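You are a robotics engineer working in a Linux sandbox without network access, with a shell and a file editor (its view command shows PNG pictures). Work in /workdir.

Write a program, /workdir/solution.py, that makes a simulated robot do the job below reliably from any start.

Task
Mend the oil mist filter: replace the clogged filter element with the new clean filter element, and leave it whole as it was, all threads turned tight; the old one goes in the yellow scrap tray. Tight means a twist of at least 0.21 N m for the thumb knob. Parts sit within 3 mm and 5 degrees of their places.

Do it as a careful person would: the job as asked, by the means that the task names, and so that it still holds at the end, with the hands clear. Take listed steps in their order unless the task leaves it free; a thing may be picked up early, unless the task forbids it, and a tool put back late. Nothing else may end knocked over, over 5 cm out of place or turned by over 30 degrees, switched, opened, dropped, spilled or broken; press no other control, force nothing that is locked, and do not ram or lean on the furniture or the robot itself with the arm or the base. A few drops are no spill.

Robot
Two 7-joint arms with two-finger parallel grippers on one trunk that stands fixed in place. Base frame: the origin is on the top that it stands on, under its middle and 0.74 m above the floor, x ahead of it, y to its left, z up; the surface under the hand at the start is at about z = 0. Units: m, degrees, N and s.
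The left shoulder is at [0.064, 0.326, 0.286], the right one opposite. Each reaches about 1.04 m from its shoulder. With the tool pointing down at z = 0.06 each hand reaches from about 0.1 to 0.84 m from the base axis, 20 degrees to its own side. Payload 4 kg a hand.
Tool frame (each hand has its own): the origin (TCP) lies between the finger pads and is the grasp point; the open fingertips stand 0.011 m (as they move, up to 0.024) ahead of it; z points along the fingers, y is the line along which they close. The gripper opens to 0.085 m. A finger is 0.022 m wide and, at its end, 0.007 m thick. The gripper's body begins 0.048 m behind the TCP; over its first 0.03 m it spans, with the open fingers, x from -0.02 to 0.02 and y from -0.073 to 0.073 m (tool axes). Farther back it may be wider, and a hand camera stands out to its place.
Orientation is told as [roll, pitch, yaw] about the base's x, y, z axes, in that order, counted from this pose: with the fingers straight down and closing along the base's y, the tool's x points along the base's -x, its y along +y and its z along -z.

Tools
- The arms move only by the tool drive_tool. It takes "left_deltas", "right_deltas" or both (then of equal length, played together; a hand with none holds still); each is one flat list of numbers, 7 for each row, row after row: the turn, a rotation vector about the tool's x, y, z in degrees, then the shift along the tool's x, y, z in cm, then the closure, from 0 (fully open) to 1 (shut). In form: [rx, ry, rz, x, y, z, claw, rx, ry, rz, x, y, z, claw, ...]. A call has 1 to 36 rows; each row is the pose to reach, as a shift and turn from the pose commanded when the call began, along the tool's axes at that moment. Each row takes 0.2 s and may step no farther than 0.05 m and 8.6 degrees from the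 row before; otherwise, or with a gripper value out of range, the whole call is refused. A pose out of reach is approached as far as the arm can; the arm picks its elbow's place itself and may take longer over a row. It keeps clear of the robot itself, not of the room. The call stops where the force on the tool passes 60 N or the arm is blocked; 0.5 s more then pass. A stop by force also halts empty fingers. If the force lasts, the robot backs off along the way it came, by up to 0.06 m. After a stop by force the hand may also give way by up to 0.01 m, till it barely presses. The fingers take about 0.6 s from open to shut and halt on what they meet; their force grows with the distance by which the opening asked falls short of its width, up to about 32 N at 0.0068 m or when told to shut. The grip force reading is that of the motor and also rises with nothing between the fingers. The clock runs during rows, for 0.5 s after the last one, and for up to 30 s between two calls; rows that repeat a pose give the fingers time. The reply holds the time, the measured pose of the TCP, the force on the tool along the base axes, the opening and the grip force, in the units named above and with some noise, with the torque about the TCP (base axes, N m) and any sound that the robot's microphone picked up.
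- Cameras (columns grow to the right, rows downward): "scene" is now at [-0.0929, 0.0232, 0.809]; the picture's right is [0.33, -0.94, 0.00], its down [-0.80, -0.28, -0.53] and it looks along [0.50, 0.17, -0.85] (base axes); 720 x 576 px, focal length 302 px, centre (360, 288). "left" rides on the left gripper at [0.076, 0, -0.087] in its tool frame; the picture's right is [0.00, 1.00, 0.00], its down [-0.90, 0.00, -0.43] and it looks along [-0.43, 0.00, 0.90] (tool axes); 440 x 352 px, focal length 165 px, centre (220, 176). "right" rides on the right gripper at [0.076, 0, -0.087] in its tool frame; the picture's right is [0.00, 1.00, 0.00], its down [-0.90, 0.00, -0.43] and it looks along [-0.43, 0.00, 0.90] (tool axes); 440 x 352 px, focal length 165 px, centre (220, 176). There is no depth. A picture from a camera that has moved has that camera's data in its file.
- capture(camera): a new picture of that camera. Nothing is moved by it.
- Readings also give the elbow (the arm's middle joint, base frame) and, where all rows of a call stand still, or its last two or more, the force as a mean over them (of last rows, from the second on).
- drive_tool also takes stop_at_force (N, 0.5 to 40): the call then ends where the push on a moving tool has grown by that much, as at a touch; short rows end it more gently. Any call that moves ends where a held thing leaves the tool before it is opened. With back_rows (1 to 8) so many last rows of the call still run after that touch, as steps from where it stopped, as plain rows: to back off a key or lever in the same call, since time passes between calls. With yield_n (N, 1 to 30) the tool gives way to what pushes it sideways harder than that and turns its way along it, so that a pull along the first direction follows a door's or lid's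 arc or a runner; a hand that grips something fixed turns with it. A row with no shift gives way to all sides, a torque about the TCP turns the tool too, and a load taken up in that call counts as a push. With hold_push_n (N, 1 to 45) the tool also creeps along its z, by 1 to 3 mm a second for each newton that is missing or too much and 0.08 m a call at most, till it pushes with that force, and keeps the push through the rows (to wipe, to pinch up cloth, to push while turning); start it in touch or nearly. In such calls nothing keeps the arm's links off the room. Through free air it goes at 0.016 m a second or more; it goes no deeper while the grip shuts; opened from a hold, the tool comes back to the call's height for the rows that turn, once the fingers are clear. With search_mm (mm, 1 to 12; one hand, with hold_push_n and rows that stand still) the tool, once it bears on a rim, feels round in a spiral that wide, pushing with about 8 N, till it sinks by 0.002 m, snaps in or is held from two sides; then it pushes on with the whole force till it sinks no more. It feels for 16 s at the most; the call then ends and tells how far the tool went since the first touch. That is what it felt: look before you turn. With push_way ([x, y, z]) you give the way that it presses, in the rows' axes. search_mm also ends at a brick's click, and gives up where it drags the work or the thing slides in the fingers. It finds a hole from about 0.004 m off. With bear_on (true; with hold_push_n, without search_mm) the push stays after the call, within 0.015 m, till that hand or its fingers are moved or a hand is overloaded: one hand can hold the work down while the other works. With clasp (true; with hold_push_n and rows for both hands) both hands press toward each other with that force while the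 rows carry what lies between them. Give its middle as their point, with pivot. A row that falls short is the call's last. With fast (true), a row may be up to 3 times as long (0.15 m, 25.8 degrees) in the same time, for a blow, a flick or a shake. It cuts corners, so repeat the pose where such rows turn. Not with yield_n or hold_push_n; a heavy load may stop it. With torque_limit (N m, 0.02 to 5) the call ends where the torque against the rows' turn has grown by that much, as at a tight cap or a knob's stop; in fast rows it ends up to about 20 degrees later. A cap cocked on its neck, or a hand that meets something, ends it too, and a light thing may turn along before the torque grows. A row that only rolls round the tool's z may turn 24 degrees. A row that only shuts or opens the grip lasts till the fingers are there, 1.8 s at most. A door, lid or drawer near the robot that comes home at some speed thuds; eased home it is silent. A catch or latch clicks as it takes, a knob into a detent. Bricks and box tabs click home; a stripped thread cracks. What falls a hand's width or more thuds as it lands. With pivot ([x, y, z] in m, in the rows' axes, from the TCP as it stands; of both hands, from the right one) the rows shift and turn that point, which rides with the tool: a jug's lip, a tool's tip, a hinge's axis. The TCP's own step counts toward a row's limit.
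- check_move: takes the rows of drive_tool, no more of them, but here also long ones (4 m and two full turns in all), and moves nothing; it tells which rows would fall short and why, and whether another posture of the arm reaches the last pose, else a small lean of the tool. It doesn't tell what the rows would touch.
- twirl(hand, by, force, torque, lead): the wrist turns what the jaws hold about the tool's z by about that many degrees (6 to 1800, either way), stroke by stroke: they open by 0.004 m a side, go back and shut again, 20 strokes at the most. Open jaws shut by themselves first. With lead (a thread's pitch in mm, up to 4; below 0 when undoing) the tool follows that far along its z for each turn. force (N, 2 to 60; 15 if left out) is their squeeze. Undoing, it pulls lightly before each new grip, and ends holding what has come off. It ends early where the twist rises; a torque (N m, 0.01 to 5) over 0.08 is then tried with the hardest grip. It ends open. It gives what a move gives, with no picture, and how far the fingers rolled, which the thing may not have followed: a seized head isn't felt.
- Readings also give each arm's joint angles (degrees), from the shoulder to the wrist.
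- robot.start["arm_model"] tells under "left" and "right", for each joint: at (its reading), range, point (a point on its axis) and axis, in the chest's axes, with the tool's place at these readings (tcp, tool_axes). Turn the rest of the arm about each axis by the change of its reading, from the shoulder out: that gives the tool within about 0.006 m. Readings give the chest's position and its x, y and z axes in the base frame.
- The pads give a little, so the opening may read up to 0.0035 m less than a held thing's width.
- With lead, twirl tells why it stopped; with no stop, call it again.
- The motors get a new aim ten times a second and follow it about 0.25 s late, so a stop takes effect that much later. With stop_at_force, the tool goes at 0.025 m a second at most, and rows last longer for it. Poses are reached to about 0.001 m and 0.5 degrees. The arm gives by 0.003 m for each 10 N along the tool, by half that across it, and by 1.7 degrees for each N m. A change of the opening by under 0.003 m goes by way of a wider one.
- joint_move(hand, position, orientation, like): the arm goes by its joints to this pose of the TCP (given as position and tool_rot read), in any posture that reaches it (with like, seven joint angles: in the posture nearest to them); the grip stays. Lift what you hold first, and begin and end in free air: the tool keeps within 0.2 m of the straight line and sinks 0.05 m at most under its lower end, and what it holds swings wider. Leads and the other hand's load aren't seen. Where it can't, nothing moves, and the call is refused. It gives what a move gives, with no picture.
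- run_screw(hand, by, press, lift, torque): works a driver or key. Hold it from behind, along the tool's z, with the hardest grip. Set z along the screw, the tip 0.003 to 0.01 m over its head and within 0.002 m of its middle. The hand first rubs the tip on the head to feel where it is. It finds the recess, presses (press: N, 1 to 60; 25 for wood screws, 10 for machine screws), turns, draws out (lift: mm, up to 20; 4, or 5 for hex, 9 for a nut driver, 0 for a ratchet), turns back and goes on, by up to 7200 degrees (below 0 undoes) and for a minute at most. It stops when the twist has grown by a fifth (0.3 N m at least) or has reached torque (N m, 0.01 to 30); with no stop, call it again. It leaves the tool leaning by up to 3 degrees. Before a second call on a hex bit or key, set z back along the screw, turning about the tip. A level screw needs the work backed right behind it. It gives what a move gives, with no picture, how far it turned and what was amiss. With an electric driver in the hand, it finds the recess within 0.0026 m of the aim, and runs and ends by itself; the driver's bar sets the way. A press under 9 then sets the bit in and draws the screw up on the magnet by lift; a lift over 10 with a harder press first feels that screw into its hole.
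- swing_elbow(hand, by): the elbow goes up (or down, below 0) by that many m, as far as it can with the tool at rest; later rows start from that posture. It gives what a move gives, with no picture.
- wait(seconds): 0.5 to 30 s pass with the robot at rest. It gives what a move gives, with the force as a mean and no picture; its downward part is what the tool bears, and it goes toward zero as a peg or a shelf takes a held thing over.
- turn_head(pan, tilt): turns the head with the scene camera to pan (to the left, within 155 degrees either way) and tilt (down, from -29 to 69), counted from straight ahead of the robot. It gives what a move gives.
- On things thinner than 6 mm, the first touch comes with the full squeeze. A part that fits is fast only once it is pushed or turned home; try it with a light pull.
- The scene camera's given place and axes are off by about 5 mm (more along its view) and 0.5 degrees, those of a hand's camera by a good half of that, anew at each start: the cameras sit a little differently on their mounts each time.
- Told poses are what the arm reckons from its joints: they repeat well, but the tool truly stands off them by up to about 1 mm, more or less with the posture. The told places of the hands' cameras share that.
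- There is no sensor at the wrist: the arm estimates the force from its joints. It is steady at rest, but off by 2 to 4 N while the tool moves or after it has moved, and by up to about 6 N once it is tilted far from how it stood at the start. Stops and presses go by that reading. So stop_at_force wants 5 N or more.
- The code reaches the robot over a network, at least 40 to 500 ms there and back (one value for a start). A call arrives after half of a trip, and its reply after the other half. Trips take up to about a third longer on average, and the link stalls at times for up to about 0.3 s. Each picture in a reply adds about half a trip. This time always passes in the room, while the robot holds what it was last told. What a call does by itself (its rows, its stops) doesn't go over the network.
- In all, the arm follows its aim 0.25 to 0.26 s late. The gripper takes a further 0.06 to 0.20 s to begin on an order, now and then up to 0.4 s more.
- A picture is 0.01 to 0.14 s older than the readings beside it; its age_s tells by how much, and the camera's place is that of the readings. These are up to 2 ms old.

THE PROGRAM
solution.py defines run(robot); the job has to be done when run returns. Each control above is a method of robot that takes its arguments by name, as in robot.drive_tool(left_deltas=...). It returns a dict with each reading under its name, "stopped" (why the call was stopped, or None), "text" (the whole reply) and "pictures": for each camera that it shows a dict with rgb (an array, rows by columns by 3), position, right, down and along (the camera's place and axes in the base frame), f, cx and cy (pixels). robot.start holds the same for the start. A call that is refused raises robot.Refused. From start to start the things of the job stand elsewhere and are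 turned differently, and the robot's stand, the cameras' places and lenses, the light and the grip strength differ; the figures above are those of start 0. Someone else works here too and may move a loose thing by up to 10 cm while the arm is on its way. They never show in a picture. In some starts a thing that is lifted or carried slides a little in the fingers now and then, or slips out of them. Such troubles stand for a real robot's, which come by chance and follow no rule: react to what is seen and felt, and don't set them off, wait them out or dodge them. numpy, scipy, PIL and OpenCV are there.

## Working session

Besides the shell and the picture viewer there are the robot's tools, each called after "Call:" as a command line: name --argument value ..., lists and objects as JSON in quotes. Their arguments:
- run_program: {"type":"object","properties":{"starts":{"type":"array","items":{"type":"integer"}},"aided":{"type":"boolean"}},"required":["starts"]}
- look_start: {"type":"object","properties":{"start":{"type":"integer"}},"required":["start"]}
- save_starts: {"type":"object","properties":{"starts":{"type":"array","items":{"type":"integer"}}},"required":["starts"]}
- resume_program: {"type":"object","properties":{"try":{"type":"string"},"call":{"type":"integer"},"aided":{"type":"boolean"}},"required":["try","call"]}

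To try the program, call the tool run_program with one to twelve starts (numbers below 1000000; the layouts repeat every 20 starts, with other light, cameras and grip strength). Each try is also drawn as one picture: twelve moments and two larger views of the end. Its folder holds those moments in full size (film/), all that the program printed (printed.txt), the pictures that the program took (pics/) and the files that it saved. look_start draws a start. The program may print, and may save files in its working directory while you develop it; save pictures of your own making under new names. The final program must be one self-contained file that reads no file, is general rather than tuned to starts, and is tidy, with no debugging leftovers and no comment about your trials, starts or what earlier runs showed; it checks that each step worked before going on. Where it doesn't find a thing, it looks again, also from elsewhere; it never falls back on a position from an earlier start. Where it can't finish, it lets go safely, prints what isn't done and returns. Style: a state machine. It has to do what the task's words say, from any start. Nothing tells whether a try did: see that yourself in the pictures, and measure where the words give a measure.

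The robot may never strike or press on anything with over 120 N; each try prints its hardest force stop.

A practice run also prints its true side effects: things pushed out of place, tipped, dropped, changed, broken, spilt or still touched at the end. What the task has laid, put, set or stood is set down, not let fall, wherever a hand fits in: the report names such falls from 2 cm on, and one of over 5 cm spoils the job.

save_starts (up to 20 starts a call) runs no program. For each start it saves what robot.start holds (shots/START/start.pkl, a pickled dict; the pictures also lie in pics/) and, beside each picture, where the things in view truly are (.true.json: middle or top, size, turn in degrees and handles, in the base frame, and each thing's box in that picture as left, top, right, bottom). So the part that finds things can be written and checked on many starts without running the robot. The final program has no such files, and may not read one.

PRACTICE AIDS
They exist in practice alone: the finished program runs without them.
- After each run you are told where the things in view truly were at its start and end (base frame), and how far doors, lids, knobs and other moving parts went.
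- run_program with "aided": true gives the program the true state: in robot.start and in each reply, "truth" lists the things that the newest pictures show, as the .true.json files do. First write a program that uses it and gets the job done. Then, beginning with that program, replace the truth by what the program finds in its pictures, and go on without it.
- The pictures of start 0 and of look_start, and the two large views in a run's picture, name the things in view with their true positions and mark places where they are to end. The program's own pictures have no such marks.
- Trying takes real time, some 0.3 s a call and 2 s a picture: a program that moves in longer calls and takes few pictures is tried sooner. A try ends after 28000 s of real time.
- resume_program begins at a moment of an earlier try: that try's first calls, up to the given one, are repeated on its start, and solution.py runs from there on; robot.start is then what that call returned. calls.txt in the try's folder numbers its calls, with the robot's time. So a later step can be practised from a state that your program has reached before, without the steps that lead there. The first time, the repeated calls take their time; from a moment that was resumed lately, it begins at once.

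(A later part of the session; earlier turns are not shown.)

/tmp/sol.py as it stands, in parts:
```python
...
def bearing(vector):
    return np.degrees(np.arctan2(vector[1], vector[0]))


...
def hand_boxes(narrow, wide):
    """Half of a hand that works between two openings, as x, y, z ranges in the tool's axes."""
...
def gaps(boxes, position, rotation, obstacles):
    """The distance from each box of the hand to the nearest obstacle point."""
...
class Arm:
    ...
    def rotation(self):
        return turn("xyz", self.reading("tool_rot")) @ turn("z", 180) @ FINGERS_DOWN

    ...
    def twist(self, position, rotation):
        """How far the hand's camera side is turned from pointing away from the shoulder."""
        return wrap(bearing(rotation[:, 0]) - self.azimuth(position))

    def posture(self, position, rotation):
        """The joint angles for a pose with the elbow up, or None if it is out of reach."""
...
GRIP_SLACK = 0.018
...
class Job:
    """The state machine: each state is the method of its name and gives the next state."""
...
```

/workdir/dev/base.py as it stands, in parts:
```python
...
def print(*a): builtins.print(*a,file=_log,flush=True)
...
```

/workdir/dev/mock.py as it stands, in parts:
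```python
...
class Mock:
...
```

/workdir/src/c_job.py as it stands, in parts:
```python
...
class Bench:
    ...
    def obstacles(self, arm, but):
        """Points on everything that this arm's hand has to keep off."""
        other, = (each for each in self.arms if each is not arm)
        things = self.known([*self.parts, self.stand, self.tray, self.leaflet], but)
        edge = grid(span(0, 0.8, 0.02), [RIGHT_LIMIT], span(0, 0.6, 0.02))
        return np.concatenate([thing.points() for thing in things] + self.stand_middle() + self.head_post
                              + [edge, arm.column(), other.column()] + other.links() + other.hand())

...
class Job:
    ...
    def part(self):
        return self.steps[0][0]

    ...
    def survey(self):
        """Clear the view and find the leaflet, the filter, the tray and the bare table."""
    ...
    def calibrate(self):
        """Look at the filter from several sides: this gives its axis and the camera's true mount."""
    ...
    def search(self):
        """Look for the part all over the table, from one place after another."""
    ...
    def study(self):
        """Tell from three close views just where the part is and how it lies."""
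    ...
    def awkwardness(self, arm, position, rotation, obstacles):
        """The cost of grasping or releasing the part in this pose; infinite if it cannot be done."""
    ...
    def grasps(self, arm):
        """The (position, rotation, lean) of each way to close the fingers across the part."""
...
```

```bash
cd /workdir; sed -n 430,860p src/c_job.py
```

```text
        """Hand a lying or upturned part over, top first, to the other hand held level."""
        giver, part = self.arm, self.part
        taker, = (arm for arm in self.arms if arm is not giver)
        meeting, across = np.array([0.38, 0.06, 0.26]), np.array([0.0, taker.mirror, 0.0])
        taking = np.c_[UP, np.cross(across, UP), across]
        if on_end(self.hold[1]):
            giving = np.c_[[1, 0, 0], np.cross(-across, [1, 0, 0]), -across]
        else:
            giving = turn("z", bearing(across)) @ FINGERS_DOWN
        axis = giving @ self.hold[1][:, 2]
        axis *= np.sign(axis @ across)
        giving = Rotation.align_vectors([across], [axis])[0].as_matrix() @ giving
        give_at = meeting - giving @ self.hold[0]
        take_at = meeting - (self.grasp_height(part) - part.centre[2]) * across
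        self.travel(giver, *giver.rest)
        taker.swing(take_at - 0.06 * across, taking)
        giver.swing(give_at + 0.03 * across, giving)
        giver.move(give_at, giving, step=0.01)
        self.check_grip()
        taker.grip(part.diameter + GRIP_SLACK)
        if taker.move(take_at, taking, step=0.004, guard=10):
            raise Mishap("the hands touched")
        taker.grip(0)
        if not self.grips_part(taker):
            taker.grip(WIDE_OPEN)
            raise Mishap(f"the second hand missed the {part.name}")
        self.arm, self.hold = taker, ((meeting - take_at) @ taking, FINGERS_DOWN)
        giver.grip(part.diameter + GRIP_SLACK)
        self.part_hands()
        return State.SET_DOWN

    def set_down(self):
        """Set the part in the tray or on a free spot, by touch, and see that it stays."""
        bench, arm, part = self.bench, self.arm, self.part
        centre, position, rotation = self.plan_place()
        self.travel(arm, position, rotation)
        if bench.refresh(self.look_past_part(), but=part):
            return State.SET_DOWN
        arm.move(position + 0.025 * UP, rotation, step=0.02)
        if not arm.move(position - 0.012 * UP, rotation, step=0.0025, guard=TOUCH):
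            raise Mishap(f"the {part.name} met no support")
        self.release(centre)
        score, part.centre, _ = bench.find_again(bench.capture(arm), part, 0.02)
        if score < good_score(part) or apart(part.centre, centre) > 0.012:
            return State.STUDY
        part.resting = True
        if self.goal is Goal.TABLE or self.goal is Goal.TRAY and bench.in_tray(part):
            return State.NEXT_STEP
        return State.APPROACH

    def mount(self):
        """Lower the part over the rod, feeling for the hole wherever it stops short."""
        bench, arm, part = self.bench, self.arm, self.part
        self.travel(arm, *self.over_rod(0))
        view = self.look_past_part()
        if bench.sight_stand(view) > 0.01:
            return State.MOUNT if self.choose_worker() is arm else State.SET_DOWN
        if not self.measure_hold(view):
            return State.SET_DOWN
        seat = THREAD_START + part.height / 2 if part is self.knob else part.seat
        position, rotation = self.carrying_pose(at_height(bench.stand.centre, seat), arm.azimuth(bench.stand.centre))
        above = position + (ROD_TOP + 0.005 + part.height / 2 - seat) * UP
        arm.move(above, rotation, step=0.01)
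        for width in (3, 3, 5, 5, 0):
            arm.move(at_height(arm.position, position[2] - 0.005), rotation, step=0.003, guard=TOUCH)
            if arm.position[2] < position[2] + 0.0015 or not width:
                break
            arm.roll(0, hold_push_n=8, search_mm=width)
        if arm.position[2] > position[2] + 0.004:
            arm.move(at_height(arm.position, above[2]), rotation, guard=15)
            return State.SET_DOWN
        if part is self.knob:
            return State.TIGHTEN
        self.release(at_height(bench.stand.centre, seat))
        return State.CHECK_SEAT

    def tighten(self):
        """Start the knob on its thread, run it down, and finish at the set torque."""
        arm, knob = self.arm, self.knob
        low, high = self.sweep()
        arm.roll(-low, 0.0015)
        if self.follows_pull():
            return State.MOUNT if self.visits[State.TIGHTEN] % 2 else State.SET_DOWN
        foot = THREAD_START + THREAD_PITCH * low / 360
        self.hold = None
        self.bench.note(knob, at_height(self.bench.stand.centre, foot + knob.height / 2), np.eye(3))
        arm.grip(knob.diameter + 0.012)
        arm.move(*self.over_rod(self.grasp_height(knob), low))
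        fall = THREAD_PITCH * (high - low) / 360
        while knob.centre[2] - fall > knob.seat + THREAD_PITCH / 2:
            arm.roll(low - high)
            arm.grip(0)
            stopped = arm.roll(high - low, fall, torque_limit=0.3)
            arm.grip(knob.diameter + 0.012)
            knob.centre = knob.centre - fall * UP
            if stopped:
                break
        arm.roll(low)
        self.link.call("swing_elbow", hand=arm.side, by=0.3)
        for _ in range(4):
            reply = self.link.call("twirl", hand=arm.side, by=720, force=20, torque=TIGHT_TORQUE,
                                   lead=1000 * THREAD_PITCH)
            if "rose to the torque" in (reply["stopped"] or ""):
                arm.opening = knob.diameter + GRIP_SLACK
                return State.CHECK_SEAT
        raise Mishap("the knob did not come tight")

    def check_seat(self):
        """See that the part is centred on the rod, and feel that its top is as low as it should be."""
        bench, arm, part = self.bench, self.worker, self.part
        self.travel(arm, *self.over_rod(0))
        view = bench.capture(arm)
        bench.sight_stand(view)
        bench.note(part, at_height(bench.stand.centre, part.seat), np.eye(3))
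        score, centre, _ = bench.find_again(view, part, 0.004)
        if score < good_score(part) or apart(centre, part.centre) > 0.004:
            return State.STUDY
        arm.opening = 0.018
        position, rotation = self.over_rod(part.seat + part.height / 2 + finger_reach(arm.opening))
        arm.move(position + 0.02 * UP, rotation)
        touched = arm.move(position - 0.005 * UP, rotation, step=0.002, guard=TOUCH)
        seated = touched and abs(arm.position[2] - position[2]) < 0.0022
        arm.move(position + 0.02 * UP, rotation)
        if not seated:
            return State.STUDY
        bench.stack.append(part)
        return State.NEXT_STEP

    def recover(self):
        """After a mishap, get clear and go on from where the part really is."""
        arm, part = self.arm, self.part
        self.link.call("wait", seconds=1.5)
        if self.hold is not None and not self.grips_part(arm):
            self.hold, part.centre = None, at_height(arm.position, part.height / 2)
        if self.hold is None:
            arm.grip(part.diameter + GRIP_SLACK)
        if any(each.rotation[2, 2] > -0.5 for each in self.arms):
            self.part_hands()
        self.rise(arm, guard=15)
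        if self.visits[State.RECOVER] > 1:
            self.bench.refresh(next(self.lookouts()), but=part)
        if self.hold is not None:
            return State.LIFT
        if part.centre is None:
            return State.SEARCH
        return State.APPROACH if part in self.bench.stack else State.STUDY

    def finish(self):
        for arm in self.arms:
            self.send_to_rest(arm)
        return State.DONE

    # ---------------------------------------------------------------------------- planning

    def choose_worker(self):
        """The arm that can stand upright over the filter, from its foot to above the rod."""
        centre = self.bench.stand.centre
        for arm in self.arms:
            rotation = turn("z", arm.azimuth(centre)) @ FINGERS_DOWN
            if all(arm.posture(at_height(centre, z), rotation) is not None for z in (0.09, 0.24)):
                return arm
        raise Stuck("the filter is out of reach")

    def over_rod(self, z, twist=0):
        centre = self.bench.stand.centre
        return at_height(centre, z), turn("z", self.worker.azimuth(centre) + twist) @ FINGERS_DOWN

    def sweep(self):
        """The least and the greatest twist to which the hand is free to turn on the knob."""
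        obstacles = self.bench.obstacles(self.worker, self.knob)
        obstacles = obstacles[obstacles[:, 2] > CLEAR_HEIGHT]
        boxes = hand_boxes(self.knob.diameter, WIDE_OPEN)
        limits = []
        for way in (-1, 1):
            blocked = (twist for twist in range(45, 125, 5)
                       if gaps(boxes, *self.over_rod(0.17, way * (twist + 5)), obstacles).min() < 0.02)
            limits.append(way * next(blocked, 125))
        return limits

    def is_centred(self):
        return apart(self.part.centre, self.bench.stand.centre) < 0.004 and is_upright(self.part)

    def goal_is_met(self, arm, rotation):
        """Whether the part may stay where it has just been seen by this arm."""
        part = self.part
        if self.goal is Goal.TRAY:
            return part.resting and self.bench.in_tray(part)
        handy = arm is self.worker and rotation[2, 2] < -0.995
        return self.goal is Goal.TABLE and handy and is_upright(part) and not self.bench.over_stand(part)

    @staticmethod
    def grasp_height(part):
        """The TCP's height for grasping an upright part by its upper end."""
        tips = part.centre[2] + max(0.002 - part.height / 2, part.height / 2 - 0.024)
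        return tips + finger_reach(part.diameter)

    def safe_height(self, arm):
        """The TCP's height at which the hand and its load pass over the filter."""
        if self.hold is None or arm is not self.arm:
            return CLEAR_HEIGHT + 0.022
        return CLEAR_HEIGHT + self.hold[0][2] + half_height(self.part, self.hold[1]) - 0.004

    def awkwardness(self, arm, position, rotation, obstacles):
        """The cost of grasping or releasing the part in this pose; infinite if it cannot be done."""
        overhead = at_height(position, CLEAR_HEIGHT + self.part.height)
        if arm.posture(position, rotation) is None or arm.posture(overhead, rotation) is None:
            return np.inf
        boxes = hand_boxes(self.part.diameter, self.part.diameter + GRIP_SLACK)
        lowest = position[2] + min((grid(*boxes[0]) * [1, side, 1] @ rotation[2]).min() for side in (1, -1))
        room = gaps(boxes, position, rotation, obstacles[obstacles[:, 2] > lowest])
        room = np.minimum(room, gaps(boxes, overhead, rotation, obstacles[obstacles[:, 2] > CLEAR_HEIGHT]))
        if lowest < 0 or room.min() < 0.001:
            return np.inf
        failures = sum(abs(rotation[:, 1] @ failed[:, 1]) > 0.9 for failed in self.failed_grasps)
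        tight = ramp(room, np.array([0.008, 0.008, 0.01, 0.015, 0.025, 0.025]), 0).sum()
        return 4 * tight + 3 * failures + (arm.twist(position, rotation) / 70) ** 2

    def grasps(self, arm):
        """The (position, rotation, lean) of each way to close the fingers across the part."""
        part, axis = self.part, self.part.rotation[:, 2]
        reach = finger_reach(part.diameter)
        if on_end(part.rotation):
            upward = axis * np.sign(axis[2])
            tips = part.centre + (self.grasp_height(part) - reach - part.centre[2]) * upward
            ways = [(tips, tipped(upward) @ turn("z", arm.azimuth(tips) + twist)) for twist in range(-135, 136, 15)]
        else:
            inset = max(part.height / 2 - 0.015, 0) * (part is not self.clogged)
            ways = [(part.centre + inset * end - 0.011 * UP, turn("z", bearing(end))) for end in (axis, -axis)]
        for tips, frame in ways:
            for lean in (0, -10, 10, -20, 20, -30, 30):
                rotation = frame @ FINGERS_DOWN @ turn("y", lean)
                corner = 0.011 * abs(np.sin(np.radians(lean)))
                yield tips + corner * frame[:, 2] - reach * rotation[:, 2], rotation, lean

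    def plan_grasp(self):
        """The (arm, position, rotation) that suit the part best."""
        if self.part in self.bench.stack:
            return self.worker, *self.over_rod(self.grasp_height(self.part))
        options = []
        for arm in self.arms:
            obstacles = self.bench.obstacles(arm, self.part)
            options += [(self.awkwardness(arm, position, rotation, obstacles) + 2 * (lean != 0) + abs(lean) / 10
                         + 3 * (arm is not self.worker), arm, position, rotation)
                        for position, rotation, lean in self.grasps(arm)]
        cost, *best = min(options, key=lambda option: option[0])
        if np.isinf(cost):
            raise Stuck(f"no hand can get at the {self.part.name}")
        return best

    def carrying_pose(self, centre, heading):
        """The tool's pose that has the held part's middle at centre, and its axis upright or level."""
        offset, attitude = self.hold
        axis = FINGERS_DOWN @ attitude[:, 2]
        upward = axis * np.sign(axis[2]) if on_end(attitude) else UP - axis[2] * axis
        rotation = turn("z", heading) @ tipped(upward).T @ FINGERS_DOWN
        return centre - rotation @ offset, rotation

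    def plan_place(self):
        """Where the held part is to rest, and the tool's pose for it."""
        bench, arm, part = self.bench, self.arm, self.part
        obstacles = bench.obstacles(arm, part)
        spots = [spot for spot in bench.free_spots(part, self.worker) if 0.2 < apart(spot, arm.shoulder) < 0.68]
        if self.goal is Goal.TRAY:
            spots.insert(0, at_height(bench.tray.centre, TRAY_FLOOR))
        for spot in spots[:300]:
            centre = spot + (part.height if on_end(self.hold[1]) else part.diameter) / 2 * UP
            poses = [self.carrying_pose(centre, arm.azimuth(spot) + twist) for twist in range(-120, 121, 20)]
            costs = [self.awkwardness(arm, *pose, obstacles) for pose in poses]
            if np.isfinite(min(costs)):
                return centre, *poses[np.argmin(costs)]
        raise Stuck(f"there is no room for the {part.name}")

    def viewpoints(self, centre):
        """An arm and up to three of its poses that look at this place from different sides."""
        plans = []
        for arm in sorted(self.arms, key=lambda each: each is not self.worker):
            frame, distance = turn("z", arm.azimuth(centre)), apart(centre, arm.shoulder)
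            middle = arm.station(arm.azimuth(centre), np.clip(distance, 0.24, 0.66), self.safe_height(arm))
            obstacles, poses = self.bench.obstacles(arm, self.part), []
            for shift in ((0, 0), (-0.09, 0.07), (-0.09, -0.07), (0, -0.08), (0, 0.08), (-0.15, 0), (0.07, 0)):
                pose = middle + frame @ [*shift, 0], frame @ FINGERS_DOWN
                if self.is_free(arm, *pose, obstacles):
                    poses.append(pose)
            plans.append((min(len(poses), 3) - 20 * abs(distance - np.clip(distance, 0.24, 0.66)), arm, poses[2::-1]))
        _, arm, poses = max(plans, key=lambda plan: plan[0] if plan[2] else -np.inf)
        if not poses:
            raise Stuck(f"no hand can get near the {self.part.name}")
        return arm, poses

    @staticmethod
    def is_free(arm, position, rotation, obstacles):
        boxes = hand_boxes(WIDE_OPEN, WIDE_OPEN)
        return arm.posture(position, rotation) is not None and gaps(boxes, position, rotation, obstacles).min() > 0.015

    # ------------------------------------------------------------------------------ moving

    def rise(self, arm, guard=None):
        if arm.position[2] < self.safe_height(arm) - 0.003:
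            if arm.move(at_height(arm.position, self.safe_height(arm)), guard=guard):
                raise Mishap("the hand is held down")

    def send_to_rest(self, arm):
        if apart(arm.position, arm.rest[0]) > 0.02:
            self.pass_over(arm, *arm.rest)

    def travel(self, arm, position, rotation):
        """Put the other arm to rest, and bring this one high over a pose."""
        for other in self.arms:
            if other is not arm:
                self.send_to_rest(other)
        self.arm = arm
        self.pass_over(arm, position, rotation)
        if self.hold is not None:
            self.check_grip()

    def pass_over(self, arm, position, rotation):
        """Go straight if the way is free and the elbow stays up, else on an arc round the shoulder."""
        self.rise(arm)
        if self.hold is None or arm is not self.arm:
            arm.opening = WIDE_OPEN
        start, facing = arm.position, arm.rotation
        end = at_height(position, max(position[2], self.safe_height(arm)))
        obstacles, change = self.bench.obstacles(arm, None), to_rotvec(rotation @ facing.T)
        obstacles = obstacles[obstacles[:, 2] > CLEAR_HEIGHT]
        if self.hold is not None:
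            obstacles = obstacles[apart(obstacles, self.part.centre) > 0.05]
        free = all(self.is_free(arm, start + share * (end - start), from_rotvec(share * change) @ facing, obstacles)
                   for share in (0.2, 0.4, 0.6, 0.8))
        twisting = abs(arm.twist(end, rotation) - arm.twist(start, facing)) > 35
        if twisting or abs(arm.reading("joint angles")[2]) > 30 or not (free or apart(start, end) < 0.03):
            height = max(0.24, end[2] + 0.02)
            arm.move(arm.station(arm.azimuth(start), SWING_RADIUS, height))
            arm.swing(arm.station(arm.azimuth(end), SWING_RADIUS, height), rotation)
        arm.move(end, rotation)

    def part_hands(self):
        """Draw the hands apart after a handover and bring them to rest, the empty one first."""
        for arm in sorted(self.arms, key=lambda each: each is self.arm):
            back = 0.03 if arm is self.arm else 0.05
            arm.move(arm.position - back * arm.rotation[:, 2], step=0.01)
            arm.swing(*arm.rest)

    def lookouts(self):
        """Views of the table: first from the head, then from the hands at many places."""
        for arm in self.arms:
            self.send_to_rest(arm)
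        self.link.call("turn_head", pan=10, tilt=64)
        yield self.bench.capture()
        right, left = self.arms
        for arm, azimuth, radius in ((right, 45, 0.35), (right, 65, 0.45), (right, 65, 0.62), (right, 45, 0.52),
                                     (right, 10, 0.55), (right, 10, 0.25), (left, -55, 0.3), (left, -10, 0.26),
                                     (left, 40, 0.26), (left, 80, 0.26), (left, 40, 0.5)):
            pose = arm.station(azimuth, radius, 0.22), turn("z", azimuth) @ FINGERS_DOWN
            if self.is_free(arm, *pose, self.bench.obstacles(arm, self.part)):
                self.travel(arm, *pose)
                yield self.bench.capture(arm)

    # ---------------------------------------------------------------------------- handling

    def grips_part(self, arm):
        return abs(arm.reading("grip_width") - self.part.diameter + 0.001) < 0.0045

    def check_grip(self):
        if not self.grips_part(self.arm):
            raise Mishap(f"the {self.part.name} is not in the fingers")

    def close_on_part(self, position, rotation):
        arm = self.arm
        arm.opening = min(self.part.diameter + GRIP_SLACK, WIDE_OPEN)
        arm.move(position + (0.006 + min(self.part.height, 0.03)) * UP, rotation, step=0.01)
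        if arm.move(position, rotation, step=0.004, guard=8) and arm.position[2] > position[2] + 0.003:
            raise Mishap(f"the fingers met something over the {self.part.name}")
        arm.grip(0)
        self.check_grip()

    def release(self, centre):
        arm, part = self.arm, self.part
        self.bench.note(part, centre, arm.rotation @ self.hold[1])
        self.hold = None
        arm.grip(part.diameter + GRIP_SLACK)
        arm.move(arm.position + 0.05 * UP, step=0.015)
        arm.grip(WIDE_OPEN)

    def follows_pull(self):
        """Whether the gripped knob comes along when the hand draws back a little."""
        before = self.arm.position[2]
        self.arm.roll(0, -0.005)
        if self.arm.position[2] > before + 0.002:
            return True
        self.arm.roll(0, 0.005)
        return False

    def look_past_part(self):
        arm, (offset, attitude) = self.arm, self.hold
        self.bench.note(self.part, arm.position + arm.rotation @ offset, arm.rotation @ attitude)
        return self.bench.capture(arm)

    def measure_hold(self, view):
        """See how the part sits in the fingers by now; tells whether that is well enough."""
        arm, part = self.arm, self.part
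        score, centre, rotation = refine(self.bench.masked([view], part, on_rod=True), part, part.centre,
                                         part.rotation, rise=0.003)
        offset = (centre - arm.position) @ arm.rotation * [1, 0, 1]
        if score < good_score(part) or abs(offset[0]) > 0.005:
            return False
        self.hold = offset, self.hold[1]
        return True

    def let_go(self):
        """Set down what is held and bring the hands clear, as far as that still works."""
        for action in (self.set_down, self.lower_here, self.finish):
            if self.hold is not None or action == self.finish:
                try:
                    action()
                except (Mishap, Stuck) as trouble:
                    print(f"While letting go: {trouble}")

    def lower_here(self):
        arm = self.arm
        arm.move(at_height(arm.position, finger_reach(0)), step=0.004, guard=TOUCH)
        self.release(arm.position + arm.rotation @ self.hold[0])


def run(robot):
    Job(robot).run()
```

```bash
cd /workdir; cat dev/mock.py; cat dev/base.py; cat dev/e6.py
```

```text
"""Crude kinematic stand-in, only to shake out logic errors."""
import sys,pickle,glob,json,time,importlib.util,traceback
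import numpy as np,cv2
src=''.join(open(f'/workdir/src/{n}.py').read() for n in('a_see','b_arm','c_job'));open('/tmp/sol.py','w').write(src)
sys.path.insert(0,'/tmp');import sol;from sol import *
def fk(m,q):
    T=np.eye(4)
    for a0,a,p,ax in zip(m['at'],q,m['point'],m['axis']):
        R=from_rotvec(unit(np.array(ax))*(a-a0));M=np.eye(4);M[:3,:3]=R;M[:3,3]=p-R@p;T=T@M
    return T[:3,:3]@m['tcp']+T[:3,3]+[0,0,.286],T[:3,:3]@np.array(m['tool_axes']).T
COL={'pale':(215,210,205),'brown':(75,50,28),'red':(185,75,50),'blue':(70,110,160),'dark':(62,60,60),'grey':(104,102,102),'yellow':(180,142,45)}
class Mock:
    class Refused(Exception): pass
    def __init__(s,n,faults=()):
        s.start=pickle.load(open(f'/workdir/shots/{n}/start.pkl','rb'));T={};s.n=0;s.faults=list(faults);s.jm=0
        for f in glob.glob(f'/workdir/shots/{n}/pics/*.true.json'):
            t=json.load(open(f));T.update({x['name']:x for x in (t.get('things',t) if isinstance(t,dict) else t)})
        s.parts=make_parts();s.stand,s.tray,s.leaf=make_furniture()
        for th,k,o in((s.stand,'filter stand',0),(s.tray,'yellow scrap tray',0),(s.leaf,'filter leaflet',90)):
            th.centre=at_height(T[k]['centre'],0);th.rotation=turn('z',T[k]['yaw']+o)
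        for p in s.parts[1:]: p.centre=at_height(s.stand.centre,p.seat)
        e=T['clean filter element'];s.parts[0].centre=np.array(e['centre']);s.parts[0].rotation=turn('yz',[e['tilt'],e['yaw']])
        b=T['spares board'];s.board=grid([-.055,.055],[-.055,.055],[0,.015])@turn('z',b['yaw']).T+at_height(b['centre'],0)
        s.A={k:dict(p=np.array(s.start[k+'_position']),R=np.diag([-1.,1,-1]),w=.085,held=None) for k in('left','right')}
        s.scene=pickle.load(open('/workdir/runs/008_start2/s0.pkl','rb'));s.threaded=True
        s.arms={k:Arm(Link(s),k,0) for k in s.A}
    def reply(s,stopped=None,**k):
        s.n+=1;assert s.n<2500
        r=dict(stopped=stopped,text='',time=s.n,**k)
        for side,a in s.A.items():
            q=s.arms[side].posture(a['p'],a['R']);q=a.get('q',np.zeros(7)) if q is None else q;a['q']=q
            el=s.arms[side].shoulder+turn('yz',[q[1],q[0]*s.arms[side].mirror])@UP*.42
            r.update({side+'_position':a['p'].round(4),side+'_tool_rot':Rotation.from_matrix(a['R']@np.diag([-1.,1,-1])).as_euler('xyz',degrees=True).round(1),side+'_grip_width':a['w'],side+'_joint angles':q,side+'_elbow':el})
        return r
    def floor(s,p):
        if apart(p.centre,s.stand.centre)<.004: return (THREAD_START+p.height/2) if p is s.parts[-1] else p.seat
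        return half_height(p,p.rotation)+(.004 if apart(p.centre,s.tray.centre)<.04 else 0)
    def drive_tool(s,stop_at_force=None,**k):
        side='left' if 'left_deltas' in k else 'right';rows=np.array(k[side+'_deltas']).reshape(-1,7);a=s.A[side];p0,R0=a['p'],a['R'];knob=s.parts[-1]
        d=np.diff(np.r_[np.zeros((1,7)),rows],axis=0);assert len(rows)<=36
        if np.linalg.norm(d[:,3:6],axis=1).max()>5 or (np.linalg.norm(d[:,:3],axis=1).max()>(8.6 if abs(d[:,:2]).max()>0 else 24)): raise s.Refused('row')
        for r in rows:
            a['p']=p0+R0@r[3:6]/100;a['R']=R0@from_rotvec(r[:3])
            if s.n>4 and s.arms[side].posture(a['p'],a['R']) is None: print('   !! unreachable',side,a['p'].round(3),round(s.arms[side].twist(a['p'],a['R'])))
            w=.085*(1-r[6])
            if a['held'] and w>a['held'][0].diameter: a['held']=None
            if a['held']:
                p,o,Q=a['held']
                if p is knob and s.threaded:
                    if r is not None: a['p']=p0
                    continue
                p.centre=a['p']+a['R']@o;p.rotation=a['R']@Q
                if stop_at_force and a['p'][2]<p0[2] and p.centre[2]<s.floor(p):
                    dz=s.floor(p)-p.centre[2];p.centre=p.centre+dz*UP;a['p']=a['p']+dz*UP;return s.reply('touch')
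                for f in s.faults:
                    if f[0] in p.name and p.centre[2]>.165:
                        s.faults.remove(f);p.rotation=turn('yz',f[2]);p.centre=at_height(s.stand.centre+f[1],half_height(p,p.rotation)+f[1][2]);a['held']=None;a['w']=0;return s.reply('the held thing left the tool')
            else:
                a['w']=w;tip=a['p']+a['R'][:,2]*finger_reach(w)
                for p in s.parts:
                    o=(p.centre-a['p'])@a['R']
                    if w==0 and abs(o[1])<.01 and abs(o[0])<.03 and -.01<o[2]<finger_reach(p.diameter)+half_height(p,a['R'].T@p.rotation)-.002:
                        if not a['held'] or o[2]<a['held'][1][2]: a['held']=p,o,a['R'].T@p.rotation;a['w']=p.diameter-.001
                    if stop_at_force and 0<w<.02 and apart(tip,p.centre)<.01 and tip[2]<p.centre[2]+p.height/2:
                        a['p']=a['p']+(p.centre[2]+p.height/2-tip[2])*UP;return s.reply('touch')
        if a['held'] and a['held'][0] is knob and abs(rows[-1,2])>40 and apart(knob.centre,s.stand.centre)<.003 and knob.centre[2]<.155:
            dz=-rows[-1,2]/360e3
            if s.threaded: knob.centre=knob.centre+dz*UP;a['p']=a['p']+dz*UP
            s.threaded=knob.centre[2]<THREAD_START+knob.height/2
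        return s.reply()
    def joint_move(s,hand,position,orientation,like):
        a=s.A[hand];a['p']=np.array(position);a['R']=turn('xyz',orientation)@np.diag([-1.,1,-1]);s.jm+=1
        p,R=fk(s.start['arm_model'][hand],like);assert np.linalg.norm(p-a['p'])<.04 and np.linalg.norm(to_rotvec(R.T@a['R']))<2,(hand,p,a['p'],R,a['R'])
        if a['held']: p,o,Q=a['held'];p.centre=a['p']+a['R']@o;p.rotation=a['R']@Q
        return s.reply()
    def twirl(s,**k): p=s.parts[-1];p.centre=at_height(p.centre,p.seat);return s.reply('the twist at the wrist rose to the torque asked for')
    def wait(s,**k): return s.reply()
    turn_head=swing_elbow=wait
    def capture(s,camera):
        if camera=='scene': pic=dict(s.scene);size=(576,720)
        else:
            a=s.A[camera];R=a['R'];size=(352,440)
            pic=dict(position=a['p']+R@[.076,0,-.087],right=R[:,1],down=R@[-.903,0,-.43],along=R@[-.43,0,.903],f=165.3,cx=220,cy=176)
        v=View.__new__(View);v.position=np.array(pic['position']);v.axes=np.array([pic[k] for k in('right','down','along')]);v.focal=pic['f'];v.middle=np.array([pic['cx'],pic['cy']])-.5
        im=np.full((size[0]*3,size[1]*3,3),(150,145,143),np.uint8)
        def paint(c,col):
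            c=c[v.depth(c)>.02]
            if len(c)>2: cv2.fillConvexPoly(im,cv2.convexHull(np.round(v.project(c)*3+1).astype(np.int32)),col)
        paint(grid(span(-.1,.75,.03),span(-.42,.78,.03),[0]),(170,133,90));paint(s.board,(120,92,60));paint(s.board[1::2],(205,167,115))
        paint(s.leaf.points(),COL['pale']);paint(s.stand.points(),COL['grey']);paint(s.tray.points(),COL['yellow']);paint(lathe((.016,.066),(.04,.066))+s.stand.centre,COL['pale'])
        for p in sorted(s.parts,key=lambda p:p.centre[2]+p.height/2): paint(p.points(),COL[p.colour])
        pic['rgb']=cv2.resize(im,size[::-1],interpolation=cv2.INTER_AREA)
        return s.reply(pictures={camera:pic})
def go(n,faults=()):
    m=Mock(n,faults);j=Job(m);tr=[];t=time.time()
    for st in State:
        if st is not State.DONE:
            def w(f=getattr(j,st.name.lower()),st=st): tr.append(st.name.lower());return f()
            setattr(j,st.name.lower(),w)
    try: j.run()
    except Exception: traceback.print_exc()
    ok=all(np.linalg.norm(p.centre-at_height(m.stand.centre,p.seat))<.003 and (p.rotation[2,2]>.99 or p is m.parts[0]) for p in m.parts if p is not m.parts[1]) and apart(m.parts[1].centre,m.tray.centre)<.03
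    print(n,faults,'OK' if ok else 'FAIL',m.n,'calls',m.jm,'jm',round(time.time()-t),'s',' '.join(tr).replace('approach grasp lift','agl').replace(' next_step',' |'),flush=True)
if __name__=='__main__':
    for n in sys.argv[1:]: go(int(n))
import numpy as np, cv2, pickle, time
T0=time.time()
from scipy.spatial.transform import Rotation as Rot
R0=np.diag([-1.,1.,-1.])
def rpy(r=0,p=0,y=0): return Rot.from_euler('xyz',[r,p,y],degrees=True).as_matrix()@R0
class Arm:
    def __init__(s,robot,side):
        s.robot=robot;s.side=side;s.take(robot.start);s.cp=s.p.copy();s.cR=s.R.copy();s.claw=0.0;s.n=0
        if s.r[side+'_gripper_force']>5: s.claw=1.0
        else: s.claw=float(np.clip(1-s.w/0.085,0,1))
    def take(s,r):
        s.calls=getattr(s,'calls',0)+1
        if s.calls>500 or time.time()-T0>1500: raise SystemExit('watchdog')
        s.r=r;s.p=np.array(r[s.side+'_position']);s.R=rpy(*r[s.side+'_tool_rot']);s.w=r[s.side+'_grip_width'];s.F=np.array(r[s.side+'_ft_force'])
        return r
    def show(s,tag=''):
        r=s.r;k=s.side
        extra=[l for l in r['text'].split('\n') if not l.startswith(('left_','right_','left j','right j','stopped','time','chest','head'))]
        print(tag,'rt',round(time.time()-T0),'t',r['time'],'err',np.round((s.p-s.cp)*1000,1),r[k+'_position'],r[k+'_tool_rot'],'F',r[k+'_ft_force'],'T',r[k+'_wrist_torque'],'w',s.w,'gf',r[k+'_gripper_force'],'j',[round(a) for a in r[k+'_joint angles']],r['stopped'] or '',extra or '')
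    def rows(s,p,R=None,claw=None,step=0.04,turn=8.,hold=0):
        R=s.cR if R is None else R
        d=s.cR.T@(np.array(p)-s.cp);rv=Rot.from_matrix(s.cR.T@R).as_rotvec(degrees=True)
        n=max(1,int(np.ceil(max(np.linalg.norm(d)/step,np.linalg.norm(rv)/turn))))
        if claw is not None: s.claw=claw
        rows=[[*(rv*k/n),*(d*100*k/n),s.claw] for k in range(1,n+1)]
        return rows+[rows[-1]]*hold
    def drive(s,rows,**kw):
        r=s.take(s.robot.drive_tool(**{s.side+'_deltas':[float(v) for r in rows for v in r]},**kw))
        s.cp=s.cp+s.cR@np.array(rows[-1][3:6])/100;s.cR=s.cR@Rot.from_rotvec(rows[-1][:3],degrees=True).as_matrix()
        if r['stopped'] or 'hold_push_n' in kw or 'yield_n' in kw or np.linalg.norm(s.cp-s.p)>0.005: s.sync()
        return r
    def sync(s): s.cp=s.p.copy();s.cR=s.R.copy()
    def go(s,p,R=None,claw=None,step=0.04,turn=8.,hold=0,**kw):
        for _ in range(3):
            rows=s.rows(p,R,claw,step,turn,hold)
            r=s.drive(rows[:36],**kw)
            if len(rows)<=36 or r['stopped']: return r
    def grip(s,claw,n=1):
        s.claw=claw
        return s.drive([[0,0,0,0,0,0,claw]]*n)
    def width(s,w,n=1): return s.grip(float(np.clip(1-w/0.085,0,1)),n)
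    def snap(s,name,cam=None):
        cam=cam or s.side
        r=s.robot.capture(camera=cam);pic=dict(r['pictures'][cam]);pic['truth']=r.get('truth');pic['tcp']=s.p;pic['R']=s.R;pic['w']=s.w
        pickle.dump(pic,open(name+'.pkl','wb'));cv2.imwrite(name+'.png',np.asarray(pic['rgb'])[:,:,::-1])
        return pic
CAMP=np.array([0.076,0,-0.087]);CAMA=np.array([-0.43,0,0.903])
def lookpose(target,dist,pitch,yaw):
    R=rpy(0,pitch,yaw)
    return np.array(target)-R@CAMA*dist-R@CAMP,R
def truth(r):
    t=r.get('truth') or []
    if isinstance(t,dict): t=t.get('things',t)
    return {x['name']:x for x in t}
def tip(w): return 0.011+(np.sqrt(57.15**2-(w*500-4.9)**2)-43.0)*0.001*0.93
def pt(pic,names=None):
    for k,x in truth(pic).items():
        if names is None or any(n in k for n in names): print('    ',k,x.get('centre'),x['size'],x['yaw'],x.get('tilt'),x.get('foot_top_z'))
_log=open('log.txt','w')
import builtins
def print(*a): builtins.print(*a,file=_log,flush=True)
SH={'left':np.array([0.06,0.33,0.286]),'right':np.array([0.06,-0.33,0.286])}
def wrap(a): return (a+180)%360-180
def azim(side,p): return np.degrees(np.arctan2(p[1]-SH[side][1],p[0]-SH[side][0]))
def canon(side,p,yaw):
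    d=np.array(p)+[0,0,0.3095]-SH[side];r=np.hypot(d[0],d[1]);D=np.linalg.norm(d);a,b=0.4208,0.3143
    el=180-np.degrees(np.arccos(np.clip((a*a+b*b-D*D)/(2*a*b),-1,1)))
    j2=np.degrees(np.arctan2(r,d[2])-np.arccos(np.clip((a*a+D*D-b*b)/(2*a*D),-1,1)))
    az=azim(side,p);sg=1 if side=='right' else -1
    return [float(v) for v in (sg*az,j2,0,el,0,180-j2-el,sg*wrap(yaw+180-az))]
def jm(A,p,yaw):
    A.take(A.robot.joint_move(hand=A.side,position=[float(v) for v in p],orientation=[0,0,float(wrap(yaw))],like=canon(A.side,p,yaw)));A.cp=np.array(p,float);A.cR=rpy(0,0,yaw)
def roll(A,a,dz=0,**kw):
    n=int(np.ceil(abs(a)/20))
    return A.drive([[0,0,a*k/n,0,0,dz*100*k/n,A.claw] for k in range(1,n+1)],**kw)
Z=np.array([0,0,1.])
def ori(h,t=0): return rpy(0,0,h-180)@Rot.from_euler('y',t,degrees=True).as_matrix()
SEAT={'thumb knob':(0.137,0.156,0.032),'vent hood':(0.126,0.137,0.058),'charcoal disc':(0.116,0.132,0.05),'filter housing':(0.04,0.116,0.058),'seal disc':(0.102,0.111,0.044),'clogged filter element':(0.046,0.102,0.042),'clean filter element':(0.046,0.102,0.042)}
def off(n):
    f,t,d=SEAT[n];return max(0.002,t-f-0.024)+tip(d)
class Lost(Exception): pass
def run(robot):
    L=Arm(robot,'left');A=Arm(robot,'right')
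    try: job(robot,L,A)
    except Lost as e:
        builtins.print('LOST',e)
        for X in (A,L):
            X.take(robot.wait(seconds=1));X.go([X.p[0],X.p[1],0.24],claw=0);pt(X.snap('lost_'+X.side))
        A.go([0.38,-0.24,0.24],ori(16));pt(A.snap('lost_scene','scene'))
def job(robot,L,A):
    T=truth(robot.start);mode=int(round(robot.start['pictures']['scene']['f']*10))%2
    c=np.array(T['filter stand']['centre']);c[2]=0
    A.go([A.p[0],A.p[1],0.26]);jm(A,[0.38,-0.24,0.24],16-180);A.show('park')
    u=(L.p-SH['left'])*[1,1,0];u/=np.linalg.norm(u);q=SH['left']+0.28*u;q[2]=0.26
    L.go(q);L.show('in');jm(L,[0.22,0.60,0.26],59-180);L.show('park')
    robot.turn_head(pan=10,tilt=64);A.snap('s0','scene');L.snap('l0');A.snap('r0')
    h=azim('right',c);R=ori(h)
    A.go(c+0.24*Z,R);A.show('over');A.snap('cal0');A.go(c+0.18*Z);A.snap('cal1')
    roll(A,-125);A.snap('cal2');roll(A,250);pic=A.snap('cal3');A.show('wound')
    c=np.array(truth(pic)['filter stand']['centre']);c[2]=0
    A.go(c+0.163*Z,claw=0.45,step=0.02)
    for k in range(12):
        A.grip(1);roll(A,-250,-250/360*0.001)
        if k in(0,7):A.show('undo')
        if k>=7:
            p=A.cp.copy();A.go(p+0.003*Z,hold=2);A.show(f'pull {k}')
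            if A.F[2]>-4: break
            A.go(p)
        A.width(0.042);roll(A,250)
    tray=np.array(T['yellow scrap tray']['centre']);leaf=np.array(T['filter leaflet']['centre']);el=np.array(T['clean filter element']['centre'])
    G=np.array([[x,y,0] for x in np.arange(0.13,0.62,0.01) for y in np.arange(-0.30,0.25,0.01)])
    d=lambda q:np.linalg.norm((G-q)[:,:2],axis=1)
    ok=(d(c)>0.15)&(d(tray)>0.14)&(d(el)>0.12)&(d(SH['right'])>0.29)&(d(SH['right'])<0.62)&((G[:,0]<leaf[0]-0.2)|(G[:,1]<leaf[1]-0.32))
    spots={};cnt=[0]
    def spot():
        nonlocal ok
        if not ok.any(): raise Lost('no room')
        s=G[ok][np.argmin(d(c)[ok])];ok&=d(s)>0.095;return s
    def check(X,name,tag):
        cnt[0]+=1
        pic=X.snap(f'{cnt[0]:02d}_{tag}_'+name.split()[0]);x=truth(pic).get(name)
        if x: print('    ',tag,name,x['centre'],'yaw',x['yaw'],'tilt',x['tilt'],'in tool',np.round(X.R.T@(np.array(x['centre'])-X.p)*1000,1))
        if tag in('held','low','aim') and X.w<SEAT[name][2]-0.006: raise Lost(name+' '+tag)
        if not x: raise Lost('unseen '+name)
        return x
    def mv(X,*a,tag='',**k):
        X.go(*a,**k)
        if X.r['stopped'] or tag or 'sound' in X.r['text'] or 'reach' in X.r['text']: X.show(tag)
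    def setdown(X,name,s,Rs,o):
        mv(X,[s[0],s[1],X.cp[2]],Rs,step=0.03)
        if X.w>0.02 and not X.r['stopped']: mv(X,s+(o+0.01)*Z,step=0.02)
        check(X,name,'low')
        X.go(s+(o-0.004)*Z,step=0.002,stop_at_force=5)
        X.width(min(0.085,SEAT[name][2]+0.02));X.go(s+(SEAT[name][1]-SEAT[name][0]+0.06)*Z,claw=0);check(X,name,'parked');spots[name]=s
        X.go([s[0],s[1],0.19])
    def pick(X,name,t=0):
        f,tp,dia=SEAT[name];s=spots[name];Rs=ori(azim(X.side,s),t)
        X.go([s[0],s[1],0.19],Rs,claw=0);check(X,name,'high')
        for _ in range(3):
            X.go(s+(tp-f+0.05)*Z);x=check(X,name,'hover');s0=s;s=np.array(x['centre']);s[2]=x['foot_top_z'][0]
            if np.linalg.norm(s-s0)<0.01: break
            builtins.print('MOVED',name,s0,s)
        mv(X,s+off(name)*Z,claw=max(0,1-(dia+0.02)/0.085),step=0.02);X.grip(1)
        mv(X,[s[0],s[1],0.157+off(name)],step=0.02);check(X,name,'held')
    names=list(SEAT)
    for name in names[:6]:
        f,tp,dia=SEAT[name]
        if name!='thumb knob':
            A.go(c+0.19*Z,R);x=check(A,name,'stack');c=np.array(x['centre'])*[1,1,0] if np.linalg.norm((np.array(x['centre'])-c)[:2])>0.002 else c
            mv(A,c+(f+off(name))*Z,claw=max(0,1-(dia+0.02)/0.085),step=0.02);A.grip(1)
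        mv(A,c+(0.157+off(name))*Z,step=0.01);check(A,name,'held')
        if 'clogged' in name:
            s=np.array(truth(robot.capture(camera='scene')).get('scrap tray',T['scrap tray'])['top']);az=azim('right',s)
            Rs=ori(az+(T['scrap tray']['yaw']+90-az+90)%180-90)
        else: s=spot();Rs=ori(azim('right',s))
        setdown(A,name,s,Rs,off(name))
    A.go(c+0.19*Z,R);A.snap('bare');A.go([0.38,-0.24,0.24],ori(16));pic=A.snap('s1','scene')
    name=names[6];x=truth(pic).get(name,T[name]);s=np.array(x['centre']);s[2]=x['foot_top_z'][0];spots[name]=s
    if np.linalg.norm((s-SH['right'])[:2])>0.66:
        s2=spot();t=0 if min(np.linalg.norm((v-SH['left'])[:2]) for v in (s,s2))>0.27 else -20
        if np.linalg.norm((s2-SH['left'])[:2])>0.6:
            s2=np.array([0.42,0.45,0]);direct=True
        else: direct=False
        pick(L,name,t);L.show('left has')
        if not direct: setdown(L,name,s2,ori(azim('left',s2),t),off(name));L.go([0.36,0.33,0.24],ori(0));L.go([0.22,0.60,0.26],ori(59));L.show('left home')
    else: direct=False
    for name in [names[6]]+names[4::-1]:
        f,tp,dia=SEAT[name];X=A;Rx=R
        if direct and 'clean' in name: X=L;Rx=ori(azim('left',c),t)
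        else: pick(A,name)
        mv(X,c+(0.157+off(name))*Z,Rx,step=0.03);x=check(X,name,'aim')
        q=c-(np.array(x['centre'])-X.p)*[1,1,0];o=off(name)
        end=0.137 if 'knob' in name else f
        X.go(q+(0.15+o)*Z);mv(X,q+(end+o-0.003)*Z,step=0.004,stop_at_force=5,tag='put '+name)
        for _ in range(2):
            if X.p[2]-o>(0.1435 if 'knob' in name else end+0.0015):
                X.drive([[0,0,0,0,0,0,1]]*3,hold_push_n=8,search_mm=3);X.show('search')
                mv(X,[X.p[0],X.p[1],end+o-0.003],step=0.004,stop_at_force=5,tag='put2')
        check(X,name,'in')
        if 'knob' in name: break
        X.width(dia+0.02);X.go(c+0.19*Z,claw=0);check(X,name,'seated')
        if X is L: L.go([0.36,0.33,0.24],ori(0));L.go([0.22,0.60,0.26],ori(59));L.show('left home')
    roll(A,125,0.0015);A.show('start');check(A,name,'thread')
    p=A.cp.copy();A.go(p+0.004*Z,hold=2);A.show('pull');A.go(p+0.001*Z)
    for k in range(11 if mode else 7):
        A.width(0.042);roll(A,-250);A.grip(1);roll(A,250,250/360*0.001,torque_limit=0.3);A.show(f'do {k}');x=check(A,name,'thread')
        if A.r['stopped'] and k>5: break
    if not mode:
        A.width(0.042);roll(A,-200)
        for _ in range(2):
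            A.take(robot.twirl(hand='right',by=720,lead=1.0,force=20,torque=0.3));A.sync();A.show('twirl')
            if A.r['stopped']: break
    A.take(robot.wait(seconds=1));A.show('loaded');A.width(0.045);A.take(robot.wait(seconds=1));A.show('free');pt(A.snap('tight'),['knob','stand','hood'])
    roll(A,-60);A.grip(1);A.take(robot.wait(seconds=0.6));A.show('probe')
    for k in range(8):
        roll(A,1.5);A.take(robot.wait(seconds=0.6));A.show('probe')
    A.width(0.045);A.take(robot.wait(seconds=1));A.show('free')
    A.go(c+0.19*Z,claw=0);pt(A.snap('end'),['knob','stand','hood']);A.go([0.38,-0.24,0.24],ori(16));A.snap('s2','scene')
```

```bash
cd /workdir; export OMP_NUM_THREADS=1; cat > dev/m1.py <<'EOF'
import sys; sys.path.insert(0,'/workdir/dev')
from mock import *
m=Mock(int(sys.argv[1]));j=Job(m)
t=time.time()
print(j.survey(),time.time()-t)
for th,tt in((j.bench.stand,m.stand),(j.bench.tray,m.tray),(j.bench.leaflet,m.leaf)): print(th.name,th.centre,bearing(th.rotation[:,0]),tt.centre,bearing(tt.rotation[:,0]))
print(j.calibrate(),time.time()-t)
print(j.search(),time.time()-t)
print(j.study(),time.time()-t)
print(j.part.centre,j.part.rotation,m.parts[0].centre)
for arm in j.arms:
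    ob=j.bench.obstacles(arm,j.part)
    for p,R,lean in j.grasps(arm):
        if lean==0:
            boxes=hand_boxes(j.part.diameter,j.part.diameter+GRIP_SLACK)
            print(arm.side,p.round(3),round(arm.twist(p,R)),arm.posture(p,R),gaps(boxes,p,R,ob).round(3),j.awkwardness(arm,p,R,ob))
EOF
timeout 300 python -W ignore dev/m1.py 0
```

```text
State.CALIBRATE 1.6596603393554688
filter stand [0.25763719 0.08585073 0.        ] 43.911488364245564 [0.258 0.086 0.   ] -46.0
scrap tray [ 0.36104837 -0.14599802  0.        ] 77.007492176866 [ 0.361 -0.146  0.   ] -103.0
leaflet [0.59277536 0.13783121 0.        ] -5.865546398808206 [0.594 0.138 0.   ] -6.000000000000001
State.SEARCH 1.9279487133026123
State.STUDY 10.900179624557495
State.APPROACH 11.80309009552002
[0.31579236 0.09205647 0.00536037] [[ 0.51716133  0.48565615 -0.70475689]
 [ 0.48565615  0.51150994  0.7088693 ]
 [ 0.70475689 -0.7088693   0.02867126]] [0.408 0.378 0.028]
right [0.307 0.101 0.017] 75 [60.24042985 46.50527857  0.         95.97693294 -0.         37.51778849
 74.59288996] [0. 0. 0. 0. 0. 0.] inf
right [0.325 0.083 0.016] -102 [  57.31188814   46.06937682    0.           97.33841503   -0.
   36.59220815 -102.47856833] [0.    0.    0.    0.    0.    0.066] inf
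left [0.307 0.101 0.017] 178 None [0. 0. 0. 0. 0. 0.] inf
left [0.325 0.083 0.016] -2 [ 4.30321840e+01  3.72597702e+01 -0.00000000e+00  1.22726548e+02
 -2.32330580e-15  2.00136813e+01  2.13449622e+00] [0. 0. 0. 0. 0. 0.] inf
```

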